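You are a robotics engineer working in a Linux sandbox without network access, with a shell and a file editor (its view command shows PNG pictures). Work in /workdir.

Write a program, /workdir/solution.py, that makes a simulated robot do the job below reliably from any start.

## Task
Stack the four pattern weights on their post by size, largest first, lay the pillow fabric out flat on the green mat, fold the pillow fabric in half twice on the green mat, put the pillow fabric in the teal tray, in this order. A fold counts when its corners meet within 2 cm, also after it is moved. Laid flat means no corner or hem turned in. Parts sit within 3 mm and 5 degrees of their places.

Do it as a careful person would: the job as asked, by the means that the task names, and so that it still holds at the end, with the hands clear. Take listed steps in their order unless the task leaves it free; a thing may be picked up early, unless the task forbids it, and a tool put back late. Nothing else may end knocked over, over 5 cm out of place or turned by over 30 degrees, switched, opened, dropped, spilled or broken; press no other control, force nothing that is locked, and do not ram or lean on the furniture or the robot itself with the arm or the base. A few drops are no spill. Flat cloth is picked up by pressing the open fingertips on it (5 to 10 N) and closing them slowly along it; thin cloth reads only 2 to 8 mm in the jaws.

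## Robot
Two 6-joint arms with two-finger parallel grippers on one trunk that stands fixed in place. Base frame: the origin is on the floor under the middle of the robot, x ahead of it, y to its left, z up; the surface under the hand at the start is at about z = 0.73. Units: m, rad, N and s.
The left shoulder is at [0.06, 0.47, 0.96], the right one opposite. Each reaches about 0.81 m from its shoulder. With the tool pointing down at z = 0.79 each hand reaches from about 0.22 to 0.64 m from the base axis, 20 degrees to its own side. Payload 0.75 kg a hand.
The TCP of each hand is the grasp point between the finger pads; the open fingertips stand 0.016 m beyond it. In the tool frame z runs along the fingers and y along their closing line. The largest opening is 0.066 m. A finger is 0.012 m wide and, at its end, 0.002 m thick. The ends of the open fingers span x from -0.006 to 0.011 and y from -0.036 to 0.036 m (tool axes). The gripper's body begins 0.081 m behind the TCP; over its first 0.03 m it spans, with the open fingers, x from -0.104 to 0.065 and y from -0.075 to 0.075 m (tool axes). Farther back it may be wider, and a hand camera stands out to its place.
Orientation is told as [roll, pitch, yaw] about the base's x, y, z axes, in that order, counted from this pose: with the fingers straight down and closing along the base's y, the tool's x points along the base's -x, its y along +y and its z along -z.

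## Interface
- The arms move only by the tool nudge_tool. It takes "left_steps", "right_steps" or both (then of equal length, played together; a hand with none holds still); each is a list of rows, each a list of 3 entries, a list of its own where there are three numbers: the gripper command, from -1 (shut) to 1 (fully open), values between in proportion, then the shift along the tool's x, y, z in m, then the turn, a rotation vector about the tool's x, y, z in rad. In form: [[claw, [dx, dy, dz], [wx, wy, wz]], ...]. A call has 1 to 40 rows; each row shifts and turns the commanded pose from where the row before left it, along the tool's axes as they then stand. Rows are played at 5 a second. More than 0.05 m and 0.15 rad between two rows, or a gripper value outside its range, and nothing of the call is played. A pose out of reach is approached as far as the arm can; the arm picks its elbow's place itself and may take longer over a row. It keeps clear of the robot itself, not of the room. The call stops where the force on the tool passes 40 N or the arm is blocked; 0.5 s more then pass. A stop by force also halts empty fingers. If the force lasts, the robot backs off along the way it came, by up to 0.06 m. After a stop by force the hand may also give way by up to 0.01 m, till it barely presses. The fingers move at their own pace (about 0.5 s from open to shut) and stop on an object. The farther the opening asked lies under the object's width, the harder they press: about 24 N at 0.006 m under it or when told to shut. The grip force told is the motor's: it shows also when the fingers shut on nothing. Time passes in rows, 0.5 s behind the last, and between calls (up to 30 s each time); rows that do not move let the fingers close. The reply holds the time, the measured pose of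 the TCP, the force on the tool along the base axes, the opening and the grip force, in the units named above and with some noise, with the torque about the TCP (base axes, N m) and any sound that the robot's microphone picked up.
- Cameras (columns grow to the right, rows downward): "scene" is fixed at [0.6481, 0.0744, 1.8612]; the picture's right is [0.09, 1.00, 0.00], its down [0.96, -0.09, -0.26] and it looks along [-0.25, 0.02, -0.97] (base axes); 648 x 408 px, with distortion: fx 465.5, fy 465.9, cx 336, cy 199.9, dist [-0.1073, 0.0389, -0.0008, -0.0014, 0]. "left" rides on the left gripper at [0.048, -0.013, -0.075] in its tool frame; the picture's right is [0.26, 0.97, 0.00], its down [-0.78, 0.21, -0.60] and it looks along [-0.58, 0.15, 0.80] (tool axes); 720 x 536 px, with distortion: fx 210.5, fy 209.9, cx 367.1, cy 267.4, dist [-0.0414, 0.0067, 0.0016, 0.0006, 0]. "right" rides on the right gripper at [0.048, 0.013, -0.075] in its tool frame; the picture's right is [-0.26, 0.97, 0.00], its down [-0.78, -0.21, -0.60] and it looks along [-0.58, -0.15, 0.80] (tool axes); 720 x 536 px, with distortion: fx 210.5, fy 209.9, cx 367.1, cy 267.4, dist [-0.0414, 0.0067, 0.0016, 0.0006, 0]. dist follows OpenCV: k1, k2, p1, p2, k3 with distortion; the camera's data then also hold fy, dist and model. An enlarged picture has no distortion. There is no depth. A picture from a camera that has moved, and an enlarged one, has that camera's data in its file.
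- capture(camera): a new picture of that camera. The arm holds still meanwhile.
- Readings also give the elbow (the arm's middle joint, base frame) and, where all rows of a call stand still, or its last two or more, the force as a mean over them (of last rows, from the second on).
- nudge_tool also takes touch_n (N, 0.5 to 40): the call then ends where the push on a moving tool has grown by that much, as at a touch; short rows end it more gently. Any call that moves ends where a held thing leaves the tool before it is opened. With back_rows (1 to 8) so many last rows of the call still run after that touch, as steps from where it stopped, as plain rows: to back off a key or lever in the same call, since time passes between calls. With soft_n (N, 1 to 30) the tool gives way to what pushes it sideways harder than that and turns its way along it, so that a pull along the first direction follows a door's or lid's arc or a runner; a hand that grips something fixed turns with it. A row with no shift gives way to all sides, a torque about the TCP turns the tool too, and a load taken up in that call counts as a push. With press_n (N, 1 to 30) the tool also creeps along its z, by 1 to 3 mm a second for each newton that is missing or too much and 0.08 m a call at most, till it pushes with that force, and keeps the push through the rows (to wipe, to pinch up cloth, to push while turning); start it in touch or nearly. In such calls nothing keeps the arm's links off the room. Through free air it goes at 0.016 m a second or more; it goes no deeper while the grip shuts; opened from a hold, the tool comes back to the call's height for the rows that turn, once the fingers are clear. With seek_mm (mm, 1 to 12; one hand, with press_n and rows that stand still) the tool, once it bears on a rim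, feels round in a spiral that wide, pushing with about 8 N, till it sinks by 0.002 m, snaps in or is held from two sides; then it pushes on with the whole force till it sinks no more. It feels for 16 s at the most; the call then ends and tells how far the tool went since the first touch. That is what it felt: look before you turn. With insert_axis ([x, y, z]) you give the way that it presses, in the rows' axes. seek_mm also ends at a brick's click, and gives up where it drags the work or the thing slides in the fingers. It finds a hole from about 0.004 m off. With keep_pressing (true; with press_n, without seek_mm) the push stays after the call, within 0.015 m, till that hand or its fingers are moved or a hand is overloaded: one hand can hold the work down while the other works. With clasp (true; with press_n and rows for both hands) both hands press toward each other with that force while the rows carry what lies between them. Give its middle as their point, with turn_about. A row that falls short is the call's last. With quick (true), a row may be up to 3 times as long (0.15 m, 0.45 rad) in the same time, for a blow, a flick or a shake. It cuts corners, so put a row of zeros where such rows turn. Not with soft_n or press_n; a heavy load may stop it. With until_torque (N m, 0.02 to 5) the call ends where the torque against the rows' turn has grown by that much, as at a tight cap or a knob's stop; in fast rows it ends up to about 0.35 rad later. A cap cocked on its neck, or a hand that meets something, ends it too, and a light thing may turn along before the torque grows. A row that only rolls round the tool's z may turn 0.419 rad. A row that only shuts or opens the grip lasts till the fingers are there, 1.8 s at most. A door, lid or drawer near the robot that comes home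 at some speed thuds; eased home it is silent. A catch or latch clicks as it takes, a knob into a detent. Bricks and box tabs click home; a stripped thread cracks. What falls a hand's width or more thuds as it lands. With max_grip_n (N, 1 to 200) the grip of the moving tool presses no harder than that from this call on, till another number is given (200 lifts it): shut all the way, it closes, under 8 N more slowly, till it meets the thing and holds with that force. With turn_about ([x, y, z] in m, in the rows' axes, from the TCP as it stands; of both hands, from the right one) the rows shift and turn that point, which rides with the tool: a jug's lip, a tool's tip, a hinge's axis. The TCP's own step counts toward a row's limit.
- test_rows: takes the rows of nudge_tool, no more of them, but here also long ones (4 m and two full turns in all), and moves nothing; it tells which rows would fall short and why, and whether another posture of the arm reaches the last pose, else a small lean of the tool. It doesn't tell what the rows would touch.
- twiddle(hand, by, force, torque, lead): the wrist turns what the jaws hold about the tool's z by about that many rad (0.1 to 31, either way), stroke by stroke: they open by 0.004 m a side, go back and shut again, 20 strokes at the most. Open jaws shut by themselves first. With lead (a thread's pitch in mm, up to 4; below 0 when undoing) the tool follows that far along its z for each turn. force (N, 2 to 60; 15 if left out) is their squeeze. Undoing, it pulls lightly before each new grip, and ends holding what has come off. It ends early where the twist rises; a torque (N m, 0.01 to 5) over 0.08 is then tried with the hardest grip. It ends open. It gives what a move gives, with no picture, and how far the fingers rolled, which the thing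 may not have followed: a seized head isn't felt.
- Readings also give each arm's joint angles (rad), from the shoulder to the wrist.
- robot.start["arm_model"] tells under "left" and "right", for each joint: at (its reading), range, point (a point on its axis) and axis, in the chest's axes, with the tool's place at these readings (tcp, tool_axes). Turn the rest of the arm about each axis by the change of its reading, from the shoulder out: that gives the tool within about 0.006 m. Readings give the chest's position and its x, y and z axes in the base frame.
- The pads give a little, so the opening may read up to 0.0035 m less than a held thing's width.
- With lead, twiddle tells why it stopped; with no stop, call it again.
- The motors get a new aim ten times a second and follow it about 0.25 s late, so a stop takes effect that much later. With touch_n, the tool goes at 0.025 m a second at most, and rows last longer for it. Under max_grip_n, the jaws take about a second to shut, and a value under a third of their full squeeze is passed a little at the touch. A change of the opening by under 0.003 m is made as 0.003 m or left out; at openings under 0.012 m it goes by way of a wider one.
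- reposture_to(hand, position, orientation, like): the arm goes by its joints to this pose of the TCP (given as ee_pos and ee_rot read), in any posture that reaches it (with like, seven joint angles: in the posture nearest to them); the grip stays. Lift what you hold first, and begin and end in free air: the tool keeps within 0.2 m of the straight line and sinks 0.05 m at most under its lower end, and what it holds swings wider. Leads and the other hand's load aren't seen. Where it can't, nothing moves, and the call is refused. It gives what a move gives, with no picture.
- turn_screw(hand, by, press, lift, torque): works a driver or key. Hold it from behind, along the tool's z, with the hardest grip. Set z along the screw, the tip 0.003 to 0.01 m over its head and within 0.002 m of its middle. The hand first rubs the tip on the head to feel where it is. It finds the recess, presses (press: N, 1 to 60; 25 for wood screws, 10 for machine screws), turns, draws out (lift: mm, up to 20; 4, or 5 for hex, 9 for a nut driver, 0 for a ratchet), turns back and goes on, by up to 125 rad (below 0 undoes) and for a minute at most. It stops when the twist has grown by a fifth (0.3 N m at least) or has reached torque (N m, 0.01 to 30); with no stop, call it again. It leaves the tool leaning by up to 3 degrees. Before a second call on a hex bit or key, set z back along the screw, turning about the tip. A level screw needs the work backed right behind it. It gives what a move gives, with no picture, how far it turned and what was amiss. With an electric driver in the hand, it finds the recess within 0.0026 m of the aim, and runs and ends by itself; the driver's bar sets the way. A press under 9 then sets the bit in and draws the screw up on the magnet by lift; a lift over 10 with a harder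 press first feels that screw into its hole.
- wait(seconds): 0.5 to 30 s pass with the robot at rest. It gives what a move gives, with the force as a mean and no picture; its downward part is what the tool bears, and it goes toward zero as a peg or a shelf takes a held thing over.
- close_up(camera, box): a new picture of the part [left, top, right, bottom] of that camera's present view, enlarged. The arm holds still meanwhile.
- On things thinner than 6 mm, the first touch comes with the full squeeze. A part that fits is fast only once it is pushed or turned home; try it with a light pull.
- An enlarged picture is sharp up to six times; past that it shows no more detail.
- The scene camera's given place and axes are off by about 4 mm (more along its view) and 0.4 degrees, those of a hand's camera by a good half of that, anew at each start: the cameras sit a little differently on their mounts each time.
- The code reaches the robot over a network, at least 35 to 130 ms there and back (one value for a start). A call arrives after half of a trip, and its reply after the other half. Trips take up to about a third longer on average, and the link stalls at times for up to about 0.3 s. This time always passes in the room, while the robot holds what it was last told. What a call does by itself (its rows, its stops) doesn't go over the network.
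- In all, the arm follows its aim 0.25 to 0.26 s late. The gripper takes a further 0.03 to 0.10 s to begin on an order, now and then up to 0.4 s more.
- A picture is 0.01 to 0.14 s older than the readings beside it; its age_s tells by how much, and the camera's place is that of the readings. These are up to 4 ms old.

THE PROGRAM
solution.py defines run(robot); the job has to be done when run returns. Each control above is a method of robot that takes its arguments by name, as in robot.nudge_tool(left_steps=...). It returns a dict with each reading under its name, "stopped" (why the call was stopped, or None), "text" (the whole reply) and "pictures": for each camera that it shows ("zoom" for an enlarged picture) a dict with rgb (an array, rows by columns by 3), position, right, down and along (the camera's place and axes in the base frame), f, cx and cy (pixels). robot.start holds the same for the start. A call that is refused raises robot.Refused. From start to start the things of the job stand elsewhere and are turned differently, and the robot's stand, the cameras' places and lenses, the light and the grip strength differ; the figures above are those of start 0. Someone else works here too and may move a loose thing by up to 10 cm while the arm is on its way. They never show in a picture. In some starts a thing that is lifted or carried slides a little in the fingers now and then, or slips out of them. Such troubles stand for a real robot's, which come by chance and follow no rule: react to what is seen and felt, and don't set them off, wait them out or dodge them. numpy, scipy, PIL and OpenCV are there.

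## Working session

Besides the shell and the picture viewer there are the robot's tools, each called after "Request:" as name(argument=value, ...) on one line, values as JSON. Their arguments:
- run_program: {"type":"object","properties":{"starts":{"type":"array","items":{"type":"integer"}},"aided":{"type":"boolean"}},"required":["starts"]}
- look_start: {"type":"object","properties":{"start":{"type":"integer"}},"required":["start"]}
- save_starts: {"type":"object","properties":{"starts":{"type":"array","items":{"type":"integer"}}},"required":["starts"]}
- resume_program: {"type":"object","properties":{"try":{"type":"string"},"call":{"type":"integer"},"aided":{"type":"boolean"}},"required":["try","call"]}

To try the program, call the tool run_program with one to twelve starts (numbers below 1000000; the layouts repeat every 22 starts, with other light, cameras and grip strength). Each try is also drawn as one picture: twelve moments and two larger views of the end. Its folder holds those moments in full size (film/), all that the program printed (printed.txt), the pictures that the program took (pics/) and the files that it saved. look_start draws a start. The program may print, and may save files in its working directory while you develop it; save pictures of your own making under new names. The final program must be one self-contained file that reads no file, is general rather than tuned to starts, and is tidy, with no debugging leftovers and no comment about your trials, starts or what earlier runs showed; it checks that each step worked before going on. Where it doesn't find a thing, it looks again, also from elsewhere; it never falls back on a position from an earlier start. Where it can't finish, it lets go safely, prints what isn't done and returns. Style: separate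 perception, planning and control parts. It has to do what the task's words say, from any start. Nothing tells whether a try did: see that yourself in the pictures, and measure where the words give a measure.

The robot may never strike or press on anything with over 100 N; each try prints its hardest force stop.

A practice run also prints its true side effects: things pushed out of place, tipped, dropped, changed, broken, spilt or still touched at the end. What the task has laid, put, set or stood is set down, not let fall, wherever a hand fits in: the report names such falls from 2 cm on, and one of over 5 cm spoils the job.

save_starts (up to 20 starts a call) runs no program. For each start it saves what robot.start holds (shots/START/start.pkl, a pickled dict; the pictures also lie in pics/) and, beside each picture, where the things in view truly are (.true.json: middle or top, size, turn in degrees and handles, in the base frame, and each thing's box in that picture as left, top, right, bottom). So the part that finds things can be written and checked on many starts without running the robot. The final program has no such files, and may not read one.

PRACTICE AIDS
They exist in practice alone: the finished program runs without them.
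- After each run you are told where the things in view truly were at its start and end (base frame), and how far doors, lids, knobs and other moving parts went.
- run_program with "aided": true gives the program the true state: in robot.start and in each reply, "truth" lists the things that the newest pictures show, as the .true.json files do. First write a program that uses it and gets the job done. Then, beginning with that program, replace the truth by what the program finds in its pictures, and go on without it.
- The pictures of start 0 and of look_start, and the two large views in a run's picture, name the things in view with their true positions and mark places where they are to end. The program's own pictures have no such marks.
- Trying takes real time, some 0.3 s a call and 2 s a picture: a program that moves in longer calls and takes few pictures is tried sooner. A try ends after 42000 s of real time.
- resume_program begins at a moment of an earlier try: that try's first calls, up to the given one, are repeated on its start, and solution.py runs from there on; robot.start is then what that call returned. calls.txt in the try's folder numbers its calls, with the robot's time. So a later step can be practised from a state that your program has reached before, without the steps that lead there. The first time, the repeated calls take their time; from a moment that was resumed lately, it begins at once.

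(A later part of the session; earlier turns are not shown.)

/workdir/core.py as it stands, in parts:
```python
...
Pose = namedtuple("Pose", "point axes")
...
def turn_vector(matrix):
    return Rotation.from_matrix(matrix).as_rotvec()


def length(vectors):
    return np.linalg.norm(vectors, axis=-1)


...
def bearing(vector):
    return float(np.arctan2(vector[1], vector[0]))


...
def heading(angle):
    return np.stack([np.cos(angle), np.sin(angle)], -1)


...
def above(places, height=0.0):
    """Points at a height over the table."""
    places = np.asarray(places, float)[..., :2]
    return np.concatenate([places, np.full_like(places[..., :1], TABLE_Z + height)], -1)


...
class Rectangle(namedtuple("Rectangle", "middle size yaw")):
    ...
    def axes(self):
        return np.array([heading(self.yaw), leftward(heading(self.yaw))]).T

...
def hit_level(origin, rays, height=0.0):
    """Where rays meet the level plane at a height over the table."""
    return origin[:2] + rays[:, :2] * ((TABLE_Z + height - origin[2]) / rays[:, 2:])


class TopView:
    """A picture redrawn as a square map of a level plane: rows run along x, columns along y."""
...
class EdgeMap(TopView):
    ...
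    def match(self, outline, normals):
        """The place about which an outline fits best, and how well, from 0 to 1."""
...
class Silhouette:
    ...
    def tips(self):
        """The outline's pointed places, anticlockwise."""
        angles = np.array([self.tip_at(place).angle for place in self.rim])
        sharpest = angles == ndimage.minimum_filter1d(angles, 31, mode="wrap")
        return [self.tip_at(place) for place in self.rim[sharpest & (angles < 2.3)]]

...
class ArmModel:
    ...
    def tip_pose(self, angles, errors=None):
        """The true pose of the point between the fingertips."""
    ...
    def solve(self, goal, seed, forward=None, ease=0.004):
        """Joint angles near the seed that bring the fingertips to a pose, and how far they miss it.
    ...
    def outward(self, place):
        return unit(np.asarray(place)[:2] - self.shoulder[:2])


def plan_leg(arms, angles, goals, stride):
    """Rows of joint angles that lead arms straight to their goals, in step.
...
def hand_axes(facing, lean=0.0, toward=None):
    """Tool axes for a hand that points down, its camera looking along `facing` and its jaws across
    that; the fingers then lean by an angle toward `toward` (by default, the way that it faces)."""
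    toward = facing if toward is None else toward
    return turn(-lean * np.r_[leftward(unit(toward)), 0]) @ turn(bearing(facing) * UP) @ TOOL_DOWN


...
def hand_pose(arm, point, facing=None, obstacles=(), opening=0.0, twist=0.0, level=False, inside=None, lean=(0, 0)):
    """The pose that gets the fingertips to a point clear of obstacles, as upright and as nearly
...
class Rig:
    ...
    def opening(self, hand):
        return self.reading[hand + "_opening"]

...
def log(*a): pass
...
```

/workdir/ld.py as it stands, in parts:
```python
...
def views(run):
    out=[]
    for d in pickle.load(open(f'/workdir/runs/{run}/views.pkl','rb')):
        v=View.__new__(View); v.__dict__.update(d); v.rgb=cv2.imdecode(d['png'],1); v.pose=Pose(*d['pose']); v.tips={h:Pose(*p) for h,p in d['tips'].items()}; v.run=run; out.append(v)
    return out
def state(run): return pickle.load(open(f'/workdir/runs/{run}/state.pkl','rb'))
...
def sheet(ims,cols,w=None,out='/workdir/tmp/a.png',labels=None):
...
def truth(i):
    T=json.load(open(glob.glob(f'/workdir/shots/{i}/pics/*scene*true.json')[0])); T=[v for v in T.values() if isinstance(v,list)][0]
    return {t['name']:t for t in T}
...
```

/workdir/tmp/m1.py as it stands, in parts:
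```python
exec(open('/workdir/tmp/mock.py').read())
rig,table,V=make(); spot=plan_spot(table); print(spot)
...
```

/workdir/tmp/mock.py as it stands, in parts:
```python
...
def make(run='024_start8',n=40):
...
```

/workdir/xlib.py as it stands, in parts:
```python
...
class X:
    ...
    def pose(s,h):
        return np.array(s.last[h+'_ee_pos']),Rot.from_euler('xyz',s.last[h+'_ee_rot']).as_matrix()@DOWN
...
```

View /workdir/tmp/a.png

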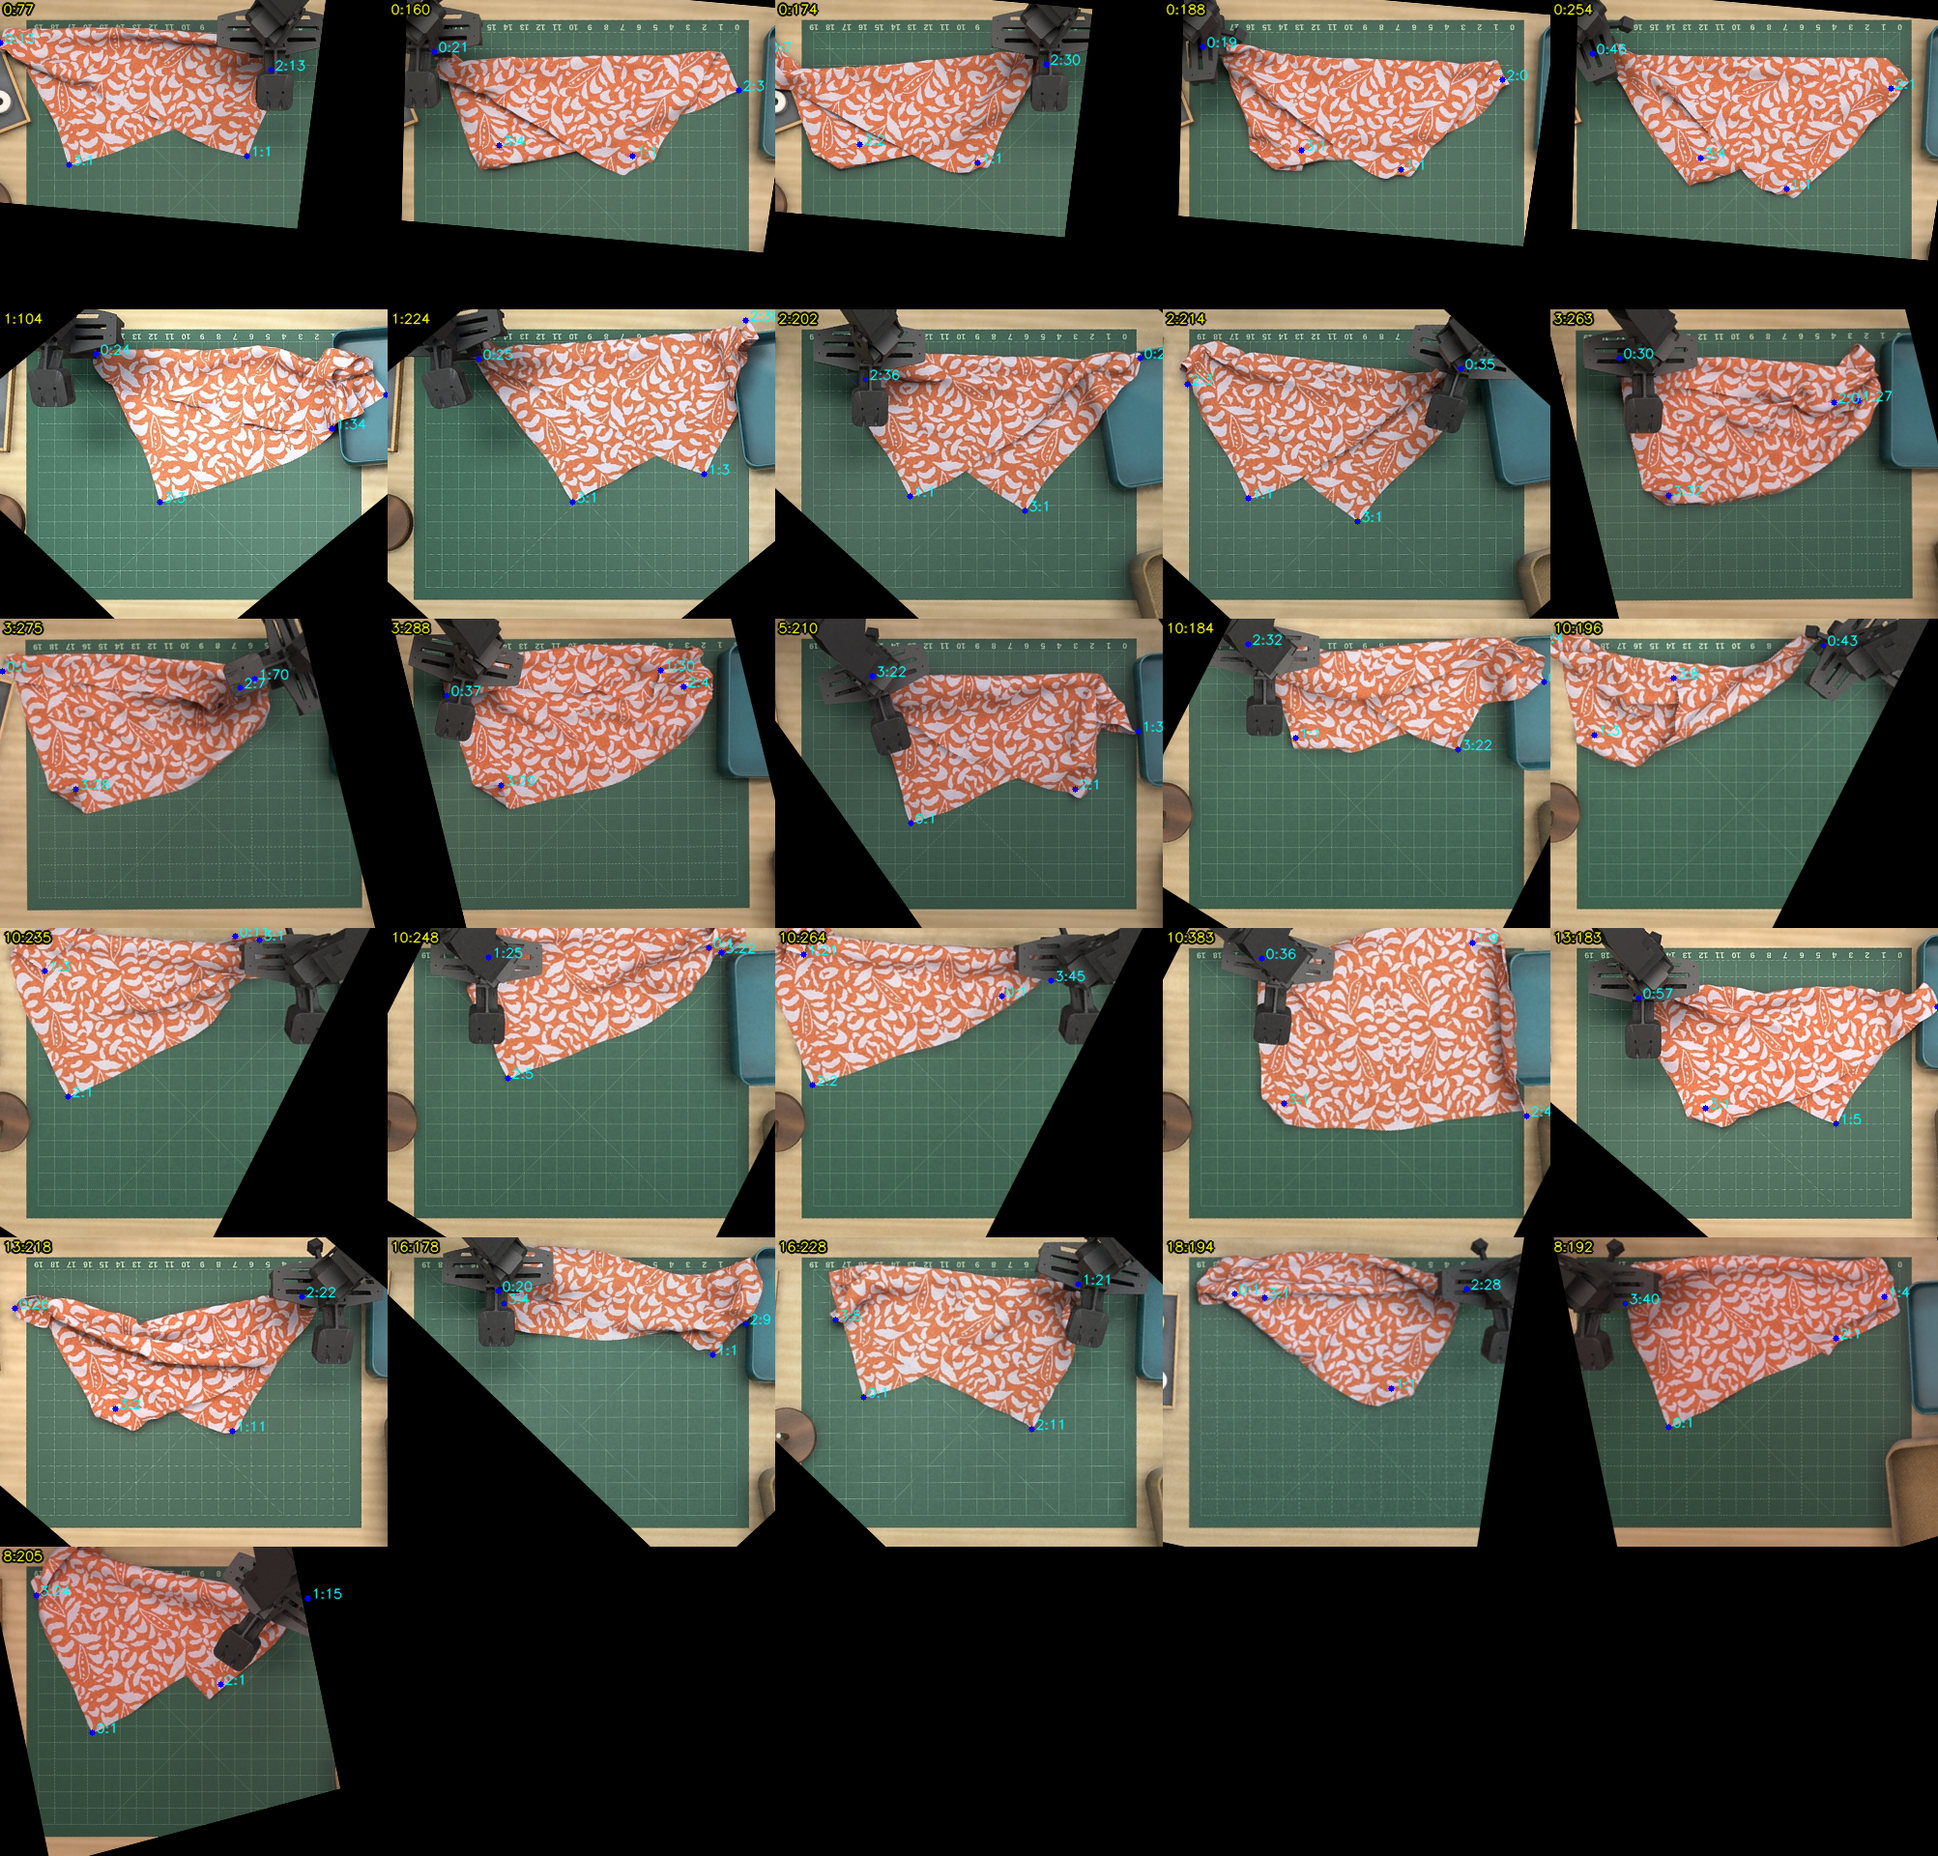

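```bash
cd /workdir && cat > tmp/g2.py <<'E'
import sys,re; sys.path.insert(0,'/workdir')
from ld import *
for r in ['025_start0','025_start3','025_start10','025_start13','025_start18','025_start8']:
    ns={int(m[1]) for l in open(f'runs/{r}/log.txt') if (m:=re.match(r'\[(\d+).*PINCHED',l))}; off=state(r)['keep']['off']; out=[]
    for v in views(r):
        if v.n-1 in ns and v.hand and v.n<270:
            C=np.array(v.truth['pillow fabric']['own_corners'])+off; d=1000*length(C-v.tips[v.hand].point)
            out.append(f"{v.n}{v.hand[0]}{1000*v.opening[v.hand]:.1f}["+','.join(f'{k}:{d[k]:.0f}' for k in np.argsort(d) if d[k]<90)+']')
    print(r,*out)
E
python3 tmp/g2.py; python3 pick.py 025 4 0:84-160 
```

```text
025_start0 46l3.2[2:56] 58r9.7[0:17] 71l3.4[2:44] 93l3.1[2:39] 104r2.3[0:19,3:61] 118l2.0[2:70] 142l2.3[2:46,1:50] 154r2.3[0:23] 168l1.7[2:22] 182r2.9[0:34] 204l3.5[2:43,3:64] 217r2.2[0:23] 232l2.3[2:81] 248r2.3[0:22] 264l3.2[3:13]
025_start3 46l2.0[2:71] 71r3.5[0:36] 84l3.0[2:16] 106l2.2[2:49] 122r2.0[0:39] 144l1.8[3:26,1:71] 166l3.0[1:19] 180r1.3[0:34,3:52] 204l4.7[2:72] 224l3.5[2:16,0:33,3:39,1:48] 244l2.2[2:31,1:44,3:62] 256r2.2[0:19] 269l3.0[2:36,1:45]
025_start10 47l2.3[2:77] 60r2.0[0:48] 76l2.0[3:62] 100r2.3[] 112l2.9[0:41,3:72] 126r3.5[2:64] 138l3.2[0:23] 161l2.1[0:35] 177r2.3[2:18] 190l2.0[0:9] 213r2.5[1:41] 229l2.5[3:28] 242r3.4[1:17] 258l2.0[3:34,0:55]
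025_start13 46l2.7[2:59] 60r2.0[0:47] 82l2.0[0:61,1:81] 105l1.9[] 119r2.3[0:80] 143l5.0[3:55] 164l2.4[2:55,1:84] 176r2.2[0:28] 199r2.6[0:32] 211l2.4[2:21] 227r2.0[1:35] 242l2.2[0:12] 263l3.3[1:65]
025_start18 46l3.0[2:65] 61r2.6[0:20,3:55] 76l2.6[1:21] 100l3.3[] 113r2.2[0:44,3:45] 127l2.2[1:21] 151r2.2[0:55,3:58] 162l2.2[2:18,1:76] 175r3.0[0:61] 188l3.3[2:19] 210l3.3[1:42] 223r3.0[1:33] 239l3.0[3:51] 252r3.3[1:57]
025_start8 48l0.7[2:40] 69l3.0[1:41] 93r2.1[0:21,2:34,3:60] 106l3.9[1:72,2:74] 120r2.5[3:14,0:31] 135l3.0[1:10,2:22] 158r3.0[3:25,0:52] 171l2.5[1:35,2:76] 186r5.3[3:32] 199l2.3[1:29] 221r3.9[2:33,3:50] 233l3.0[1:23] 250r2.3[0:36]
```

View /workdir/tmp/a.png

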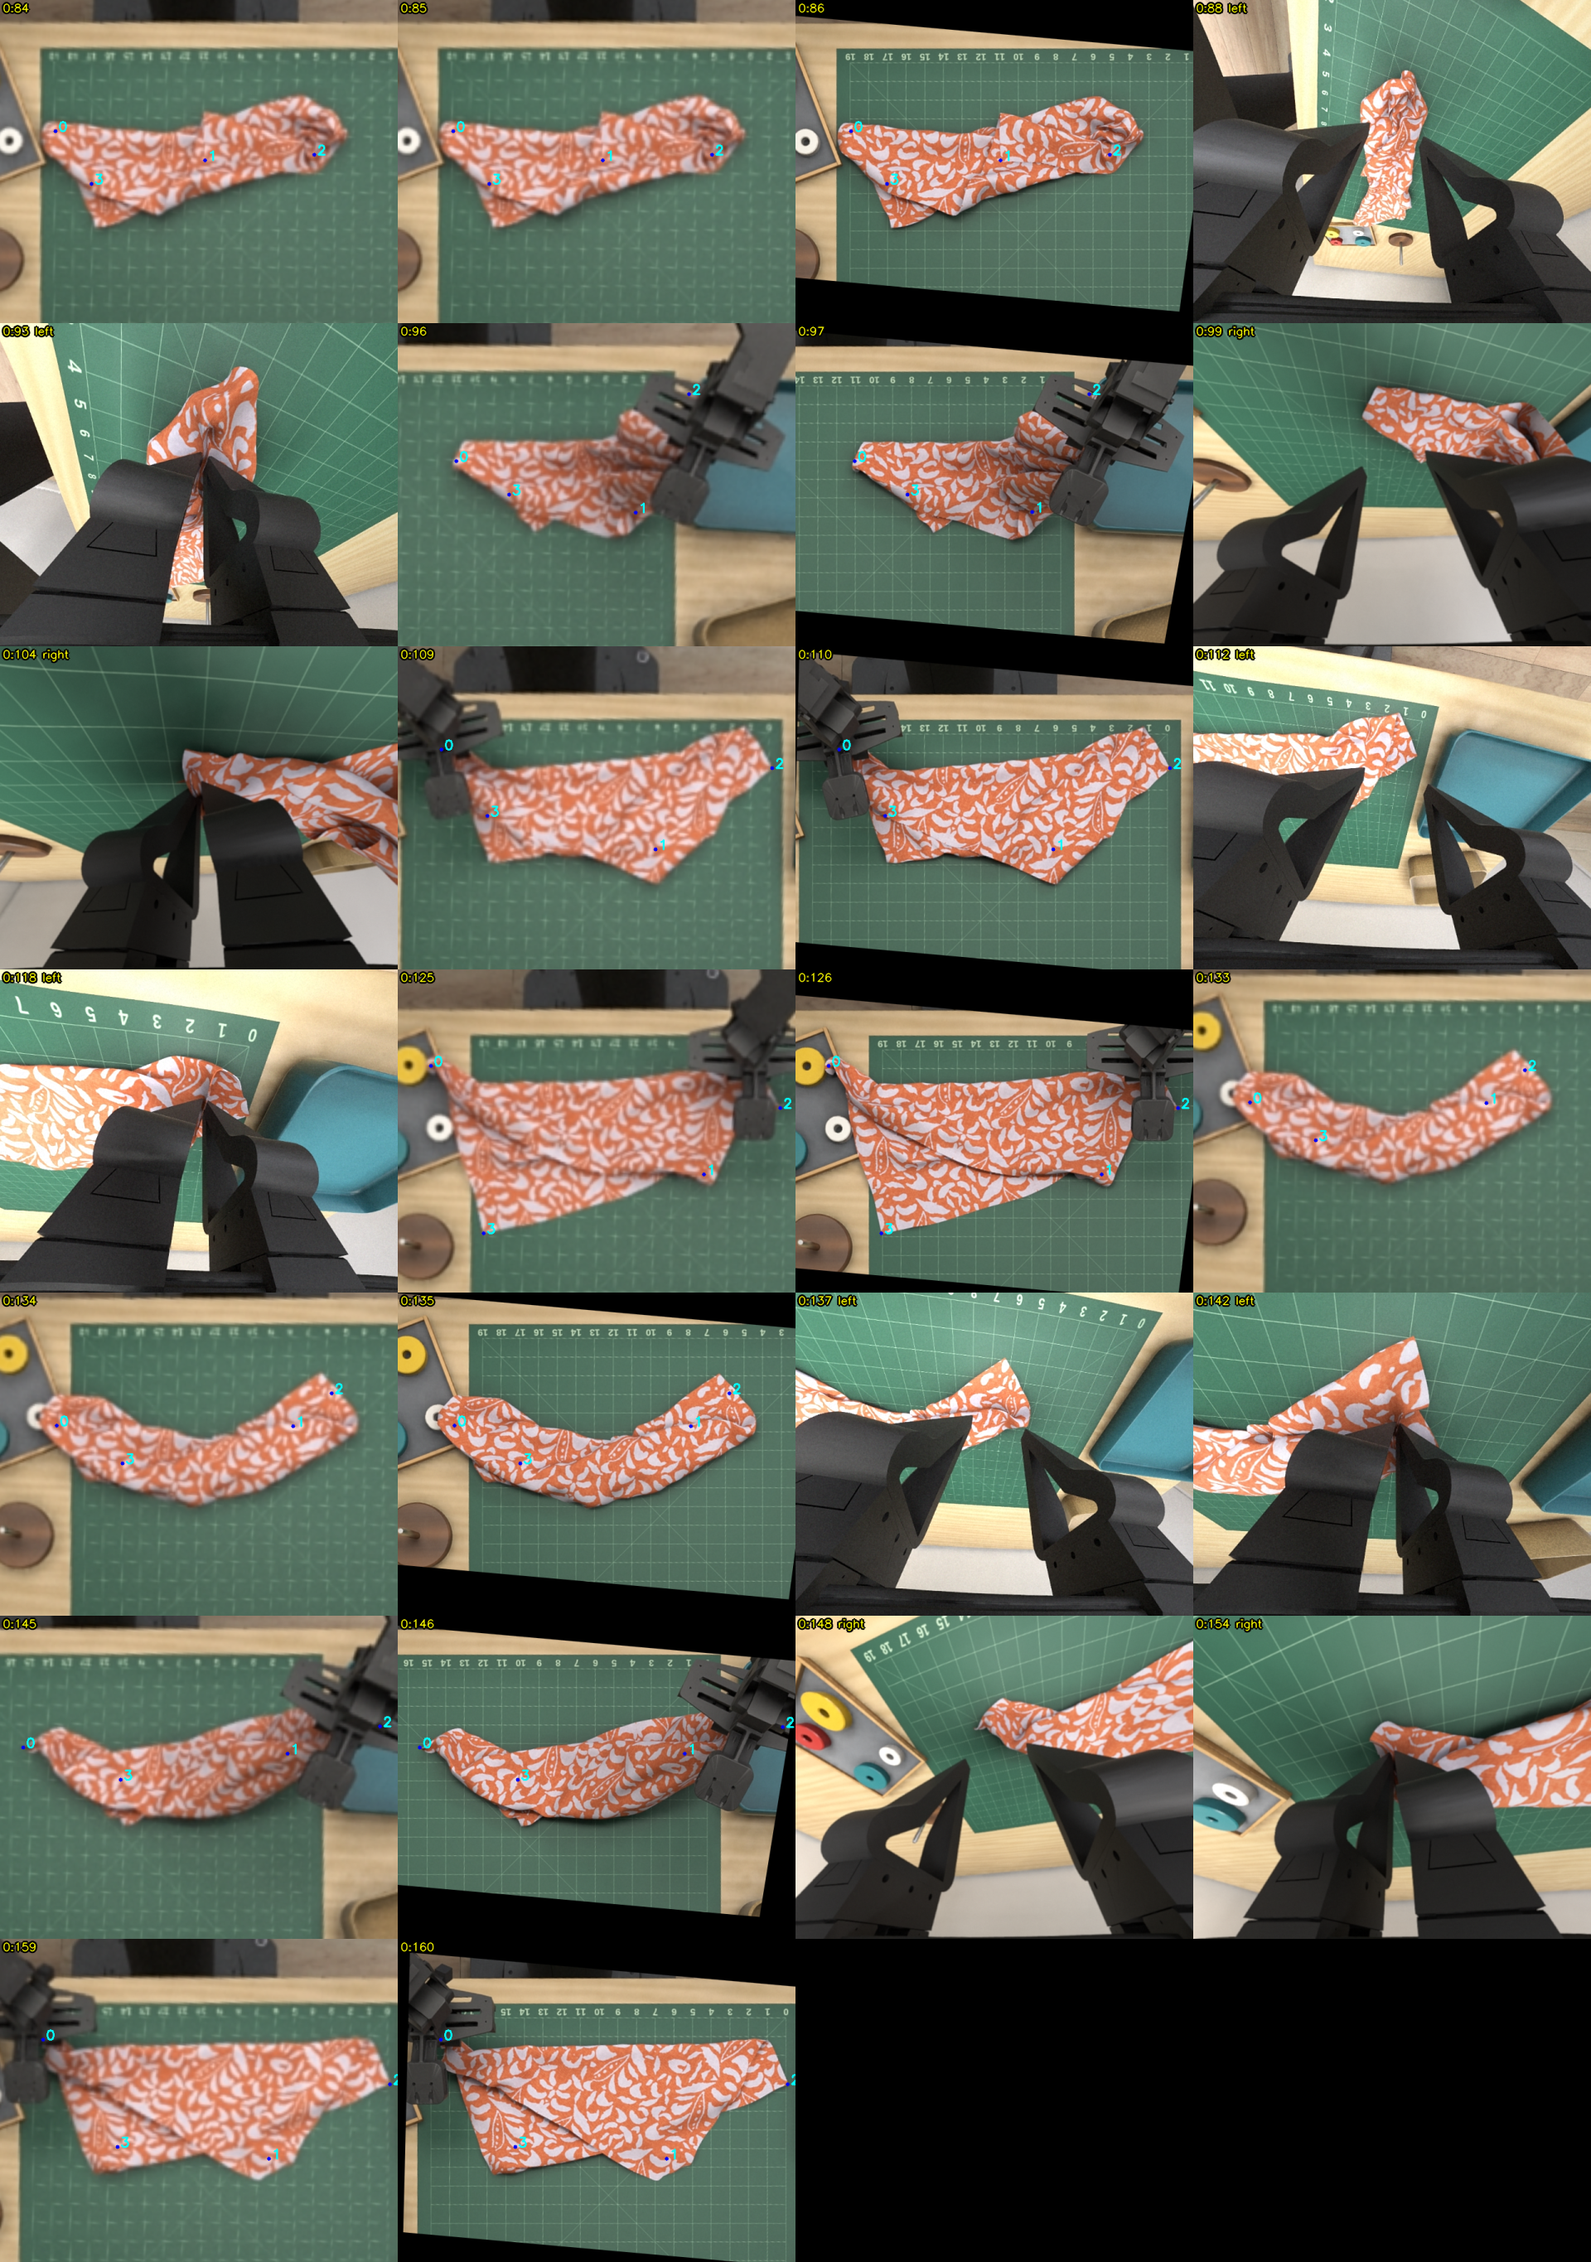

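```bash
cd /workdir && cat > tmp/m2.py <<'E'
exec(open('/workdir/tmp/mock.py').read())
rig,table,V=make(); arm=rig.arms['right']; print(arm.limits, arm.hand_length, arm.shoulder)
place=np.array([0.44,0.04]); o=arm.outward(place); print(length(place-arm.shoulder[:2]))
for h in (0.08,0.13,0.25,0.4):
  for lean in (1.2,1.5):
    out=[]
    for az in (-0.7,0,0.7):
      for back in (0,0.16):
        f=heading(bearing(o)+az); p=Pose(above(place-back*f,h),hand_axes(f,lean)); q=rig.aim['right'][None]
        q=plan_leg([arm],q,[p],0.04)[-1][0]; out.append(f"{q[1:].round(1).tolist()}{1000*length(arm.tip_pose(q).point-p.point):.0f}/{np.degrees(length(turn_vector(arm.tip_pose(q).axes.T@p.axes))):.0f}".replace(' ',''))
    print(h,lean,*out)
arm=rig.arms['left']
for h in (0.55,0.6,0.65,0.7):
    p,c=hand_pose(arm,above(place,h)); print(h,np.degrees(np.arccos(-p.axes[2,2])),c, arm.solve(p,rig.aim['left']))
E
python3 tmp/m2.py; python3 - <<'E'
import sys; sys.path.insert(0,'/workdir')
from ld import *
ims=[]
for s in (1,4,13,7):
    v=[v for v in views(f'025_start{s}') if v.n==39][0]; f=v.truth['pillow fabric']; off=state(f'025_start{s}')['keep']['off']
    t=TopView(v,f['centre'],0.17,0.0004,0.02); im=t.rgb.copy()
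    for k,c in enumerate(f['own_corners']):
        p=hit_level(v.pose.point,(np.array(c)+off-v.pose.point)[None],0.02)[0]; q=tuple(int(x) for x in ((p-t.origin)/t.step)[::-1]); cv2.circle(im,q,4,(0,0,255),-1); cv2.putText(im,str(k),q,0,1,(0,255,255),2)
    ims.append(im)
sheet(ims,2,800)
E
```

```text
[[-3.0293 -1.7901  0.45   -3.0293 -1.8076 -3.0293]
 [ 3.0293  1.1967  3.0817  3.0293  2.1741  3.0293]] 0.21522308329284323 [ 0.0601 -0.4699  0.9599]
0.6358632085598286
0.08 1.2 [0.9,1.4,-1.7,0.9,2.2]0/0 [0.8,1.8,-1.6,1.1,2.5]0/0 [0.8,1.7,0.0,-0.5,-0.0]0/0 [0.5,2.4,0.0,-1.0,-0.0]0/0 [0.9,1.4,1.7,0.9,-2.2]0/0 [0.8,1.8,1.6,1.1,-2.5]0/0
0.08 1.5 [1.1,1.4,-2.0,1.2,2.5]0/0 [0.9,1.7,-1.7,1.4,2.6]0/0 [0.9,1.7,0.0,-1.0,-0.0]0/0 [0.8,2.3,0.0,-1.5,-0.0]0/0 [1.1,1.4,2.0,1.2,-2.5]0/0 [0.9,1.7,1.8,1.4,-2.7]0/0
0.13 1.2 [0.8,1.4,-1.6,0.9,2.1]0/0 [0.6,1.8,-1.5,1.1,2.3]0/0 [0.7,1.8,0.0,-0.4,-0.0]0/0 [0.4,2.4,0.0,-0.8,-0.0]0/0 [0.8,1.4,1.6,0.9,-2.1]0/0 [0.6,1.8,1.5,1.1,-2.4]0/0
0.13 1.5 [0.9,1.4,-1.9,1.1,2.4]0/0 [0.8,1.8,-1.7,1.4,2.5]0/0 [0.8,1.8,0.0,-0.9,-0.0]0/0 [0.6,2.4,0.0,-1.3,-0.0]0/0 [0.9,1.4,2.0,1.1,-2.4]0/0 [0.8,1.8,1.8,1.4,-2.6]0/0
0.25 1.2 [0.6,1.4,-1.4,0.9,1.8]0/0 [0.4,1.7,-1.4,1.2,2.0]0/0 [0.4,1.7,0.0,-0.1,-0.0]0/0 [-0.0,2.3,0.0,-0.3,-0.0]0/0 [0.6,1.4,1.4,0.9,-1.8]0/0 [0.4,1.7,1.4,1.2,-2.0]0/0
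0.25 1.5 [0.7,1.5,-1.8,1.1,2.2]0/0 [0.5,1.8,-1.7,1.3,2.3]0/0 [0.5,1.8,0.0,-0.6,-0.0]0/0 [0.1,2.5,0.0,-0.9,-0.0]0/0 [0.7,1.5,1.8,1.1,-2.2]0/0 [0.5,1.8,1.7,1.3,-2.3]0/0
0.4 1.2 [0.5,1.0,-1.1,1.1,1.3]0/0 [0.2,1.4,-1.2,1.3,1.5]0/0 [0.3,1.4,-0.0,0.3,0.0]0/0 [-0.3,2.0,-0.0,0.2,0.0]0/0 [0.5,1.0,1.1,1.1,-1.3]0/0 [0.2,1.4,1.2,1.3,-1.6]0/0
0.4 1.5 [0.5,1.3,-1.6,1.0,1.7]0/0 [0.3,1.6,-1.6,1.3,1.8]0/0 [0.2,1.6,0.0,-0.2,-0.0]0/0 [-0.3,2.2,0.0,-0.3,-0.0]0/0 [0.5,1.3,1.6,1.0,-1.7]0/0 [0.3,1.6,1.6,1.3,-1.9]0/0
0.55 58.44169510334387 1.0403999999999964 (array([ 0.8655,  0.3066,  0.6753, -0.0442,  1.1849,  0.0385]), 1.4235407525478627e-05)
0.6 68.75493541569872 1.4399999999999962 (array([ 0.8658,  0.2675,  0.6736, -0.0448,  1.0459,  0.0387]), 1.686919970299367e-05)
0.65 82.50592249883844 2.0735999999999946 (array([ 0.866 ,  0.1959,  0.7816, -0.046 ,  0.7696,  0.0397]), 1.9769277280958126e-05)
0.7 86.9688785165535 67.34837413789103 (array([ 0.6955,  0.3553,  0.45  ,  0.5867,  0.9084, -0.0786]), 0.007421179241821937)
```

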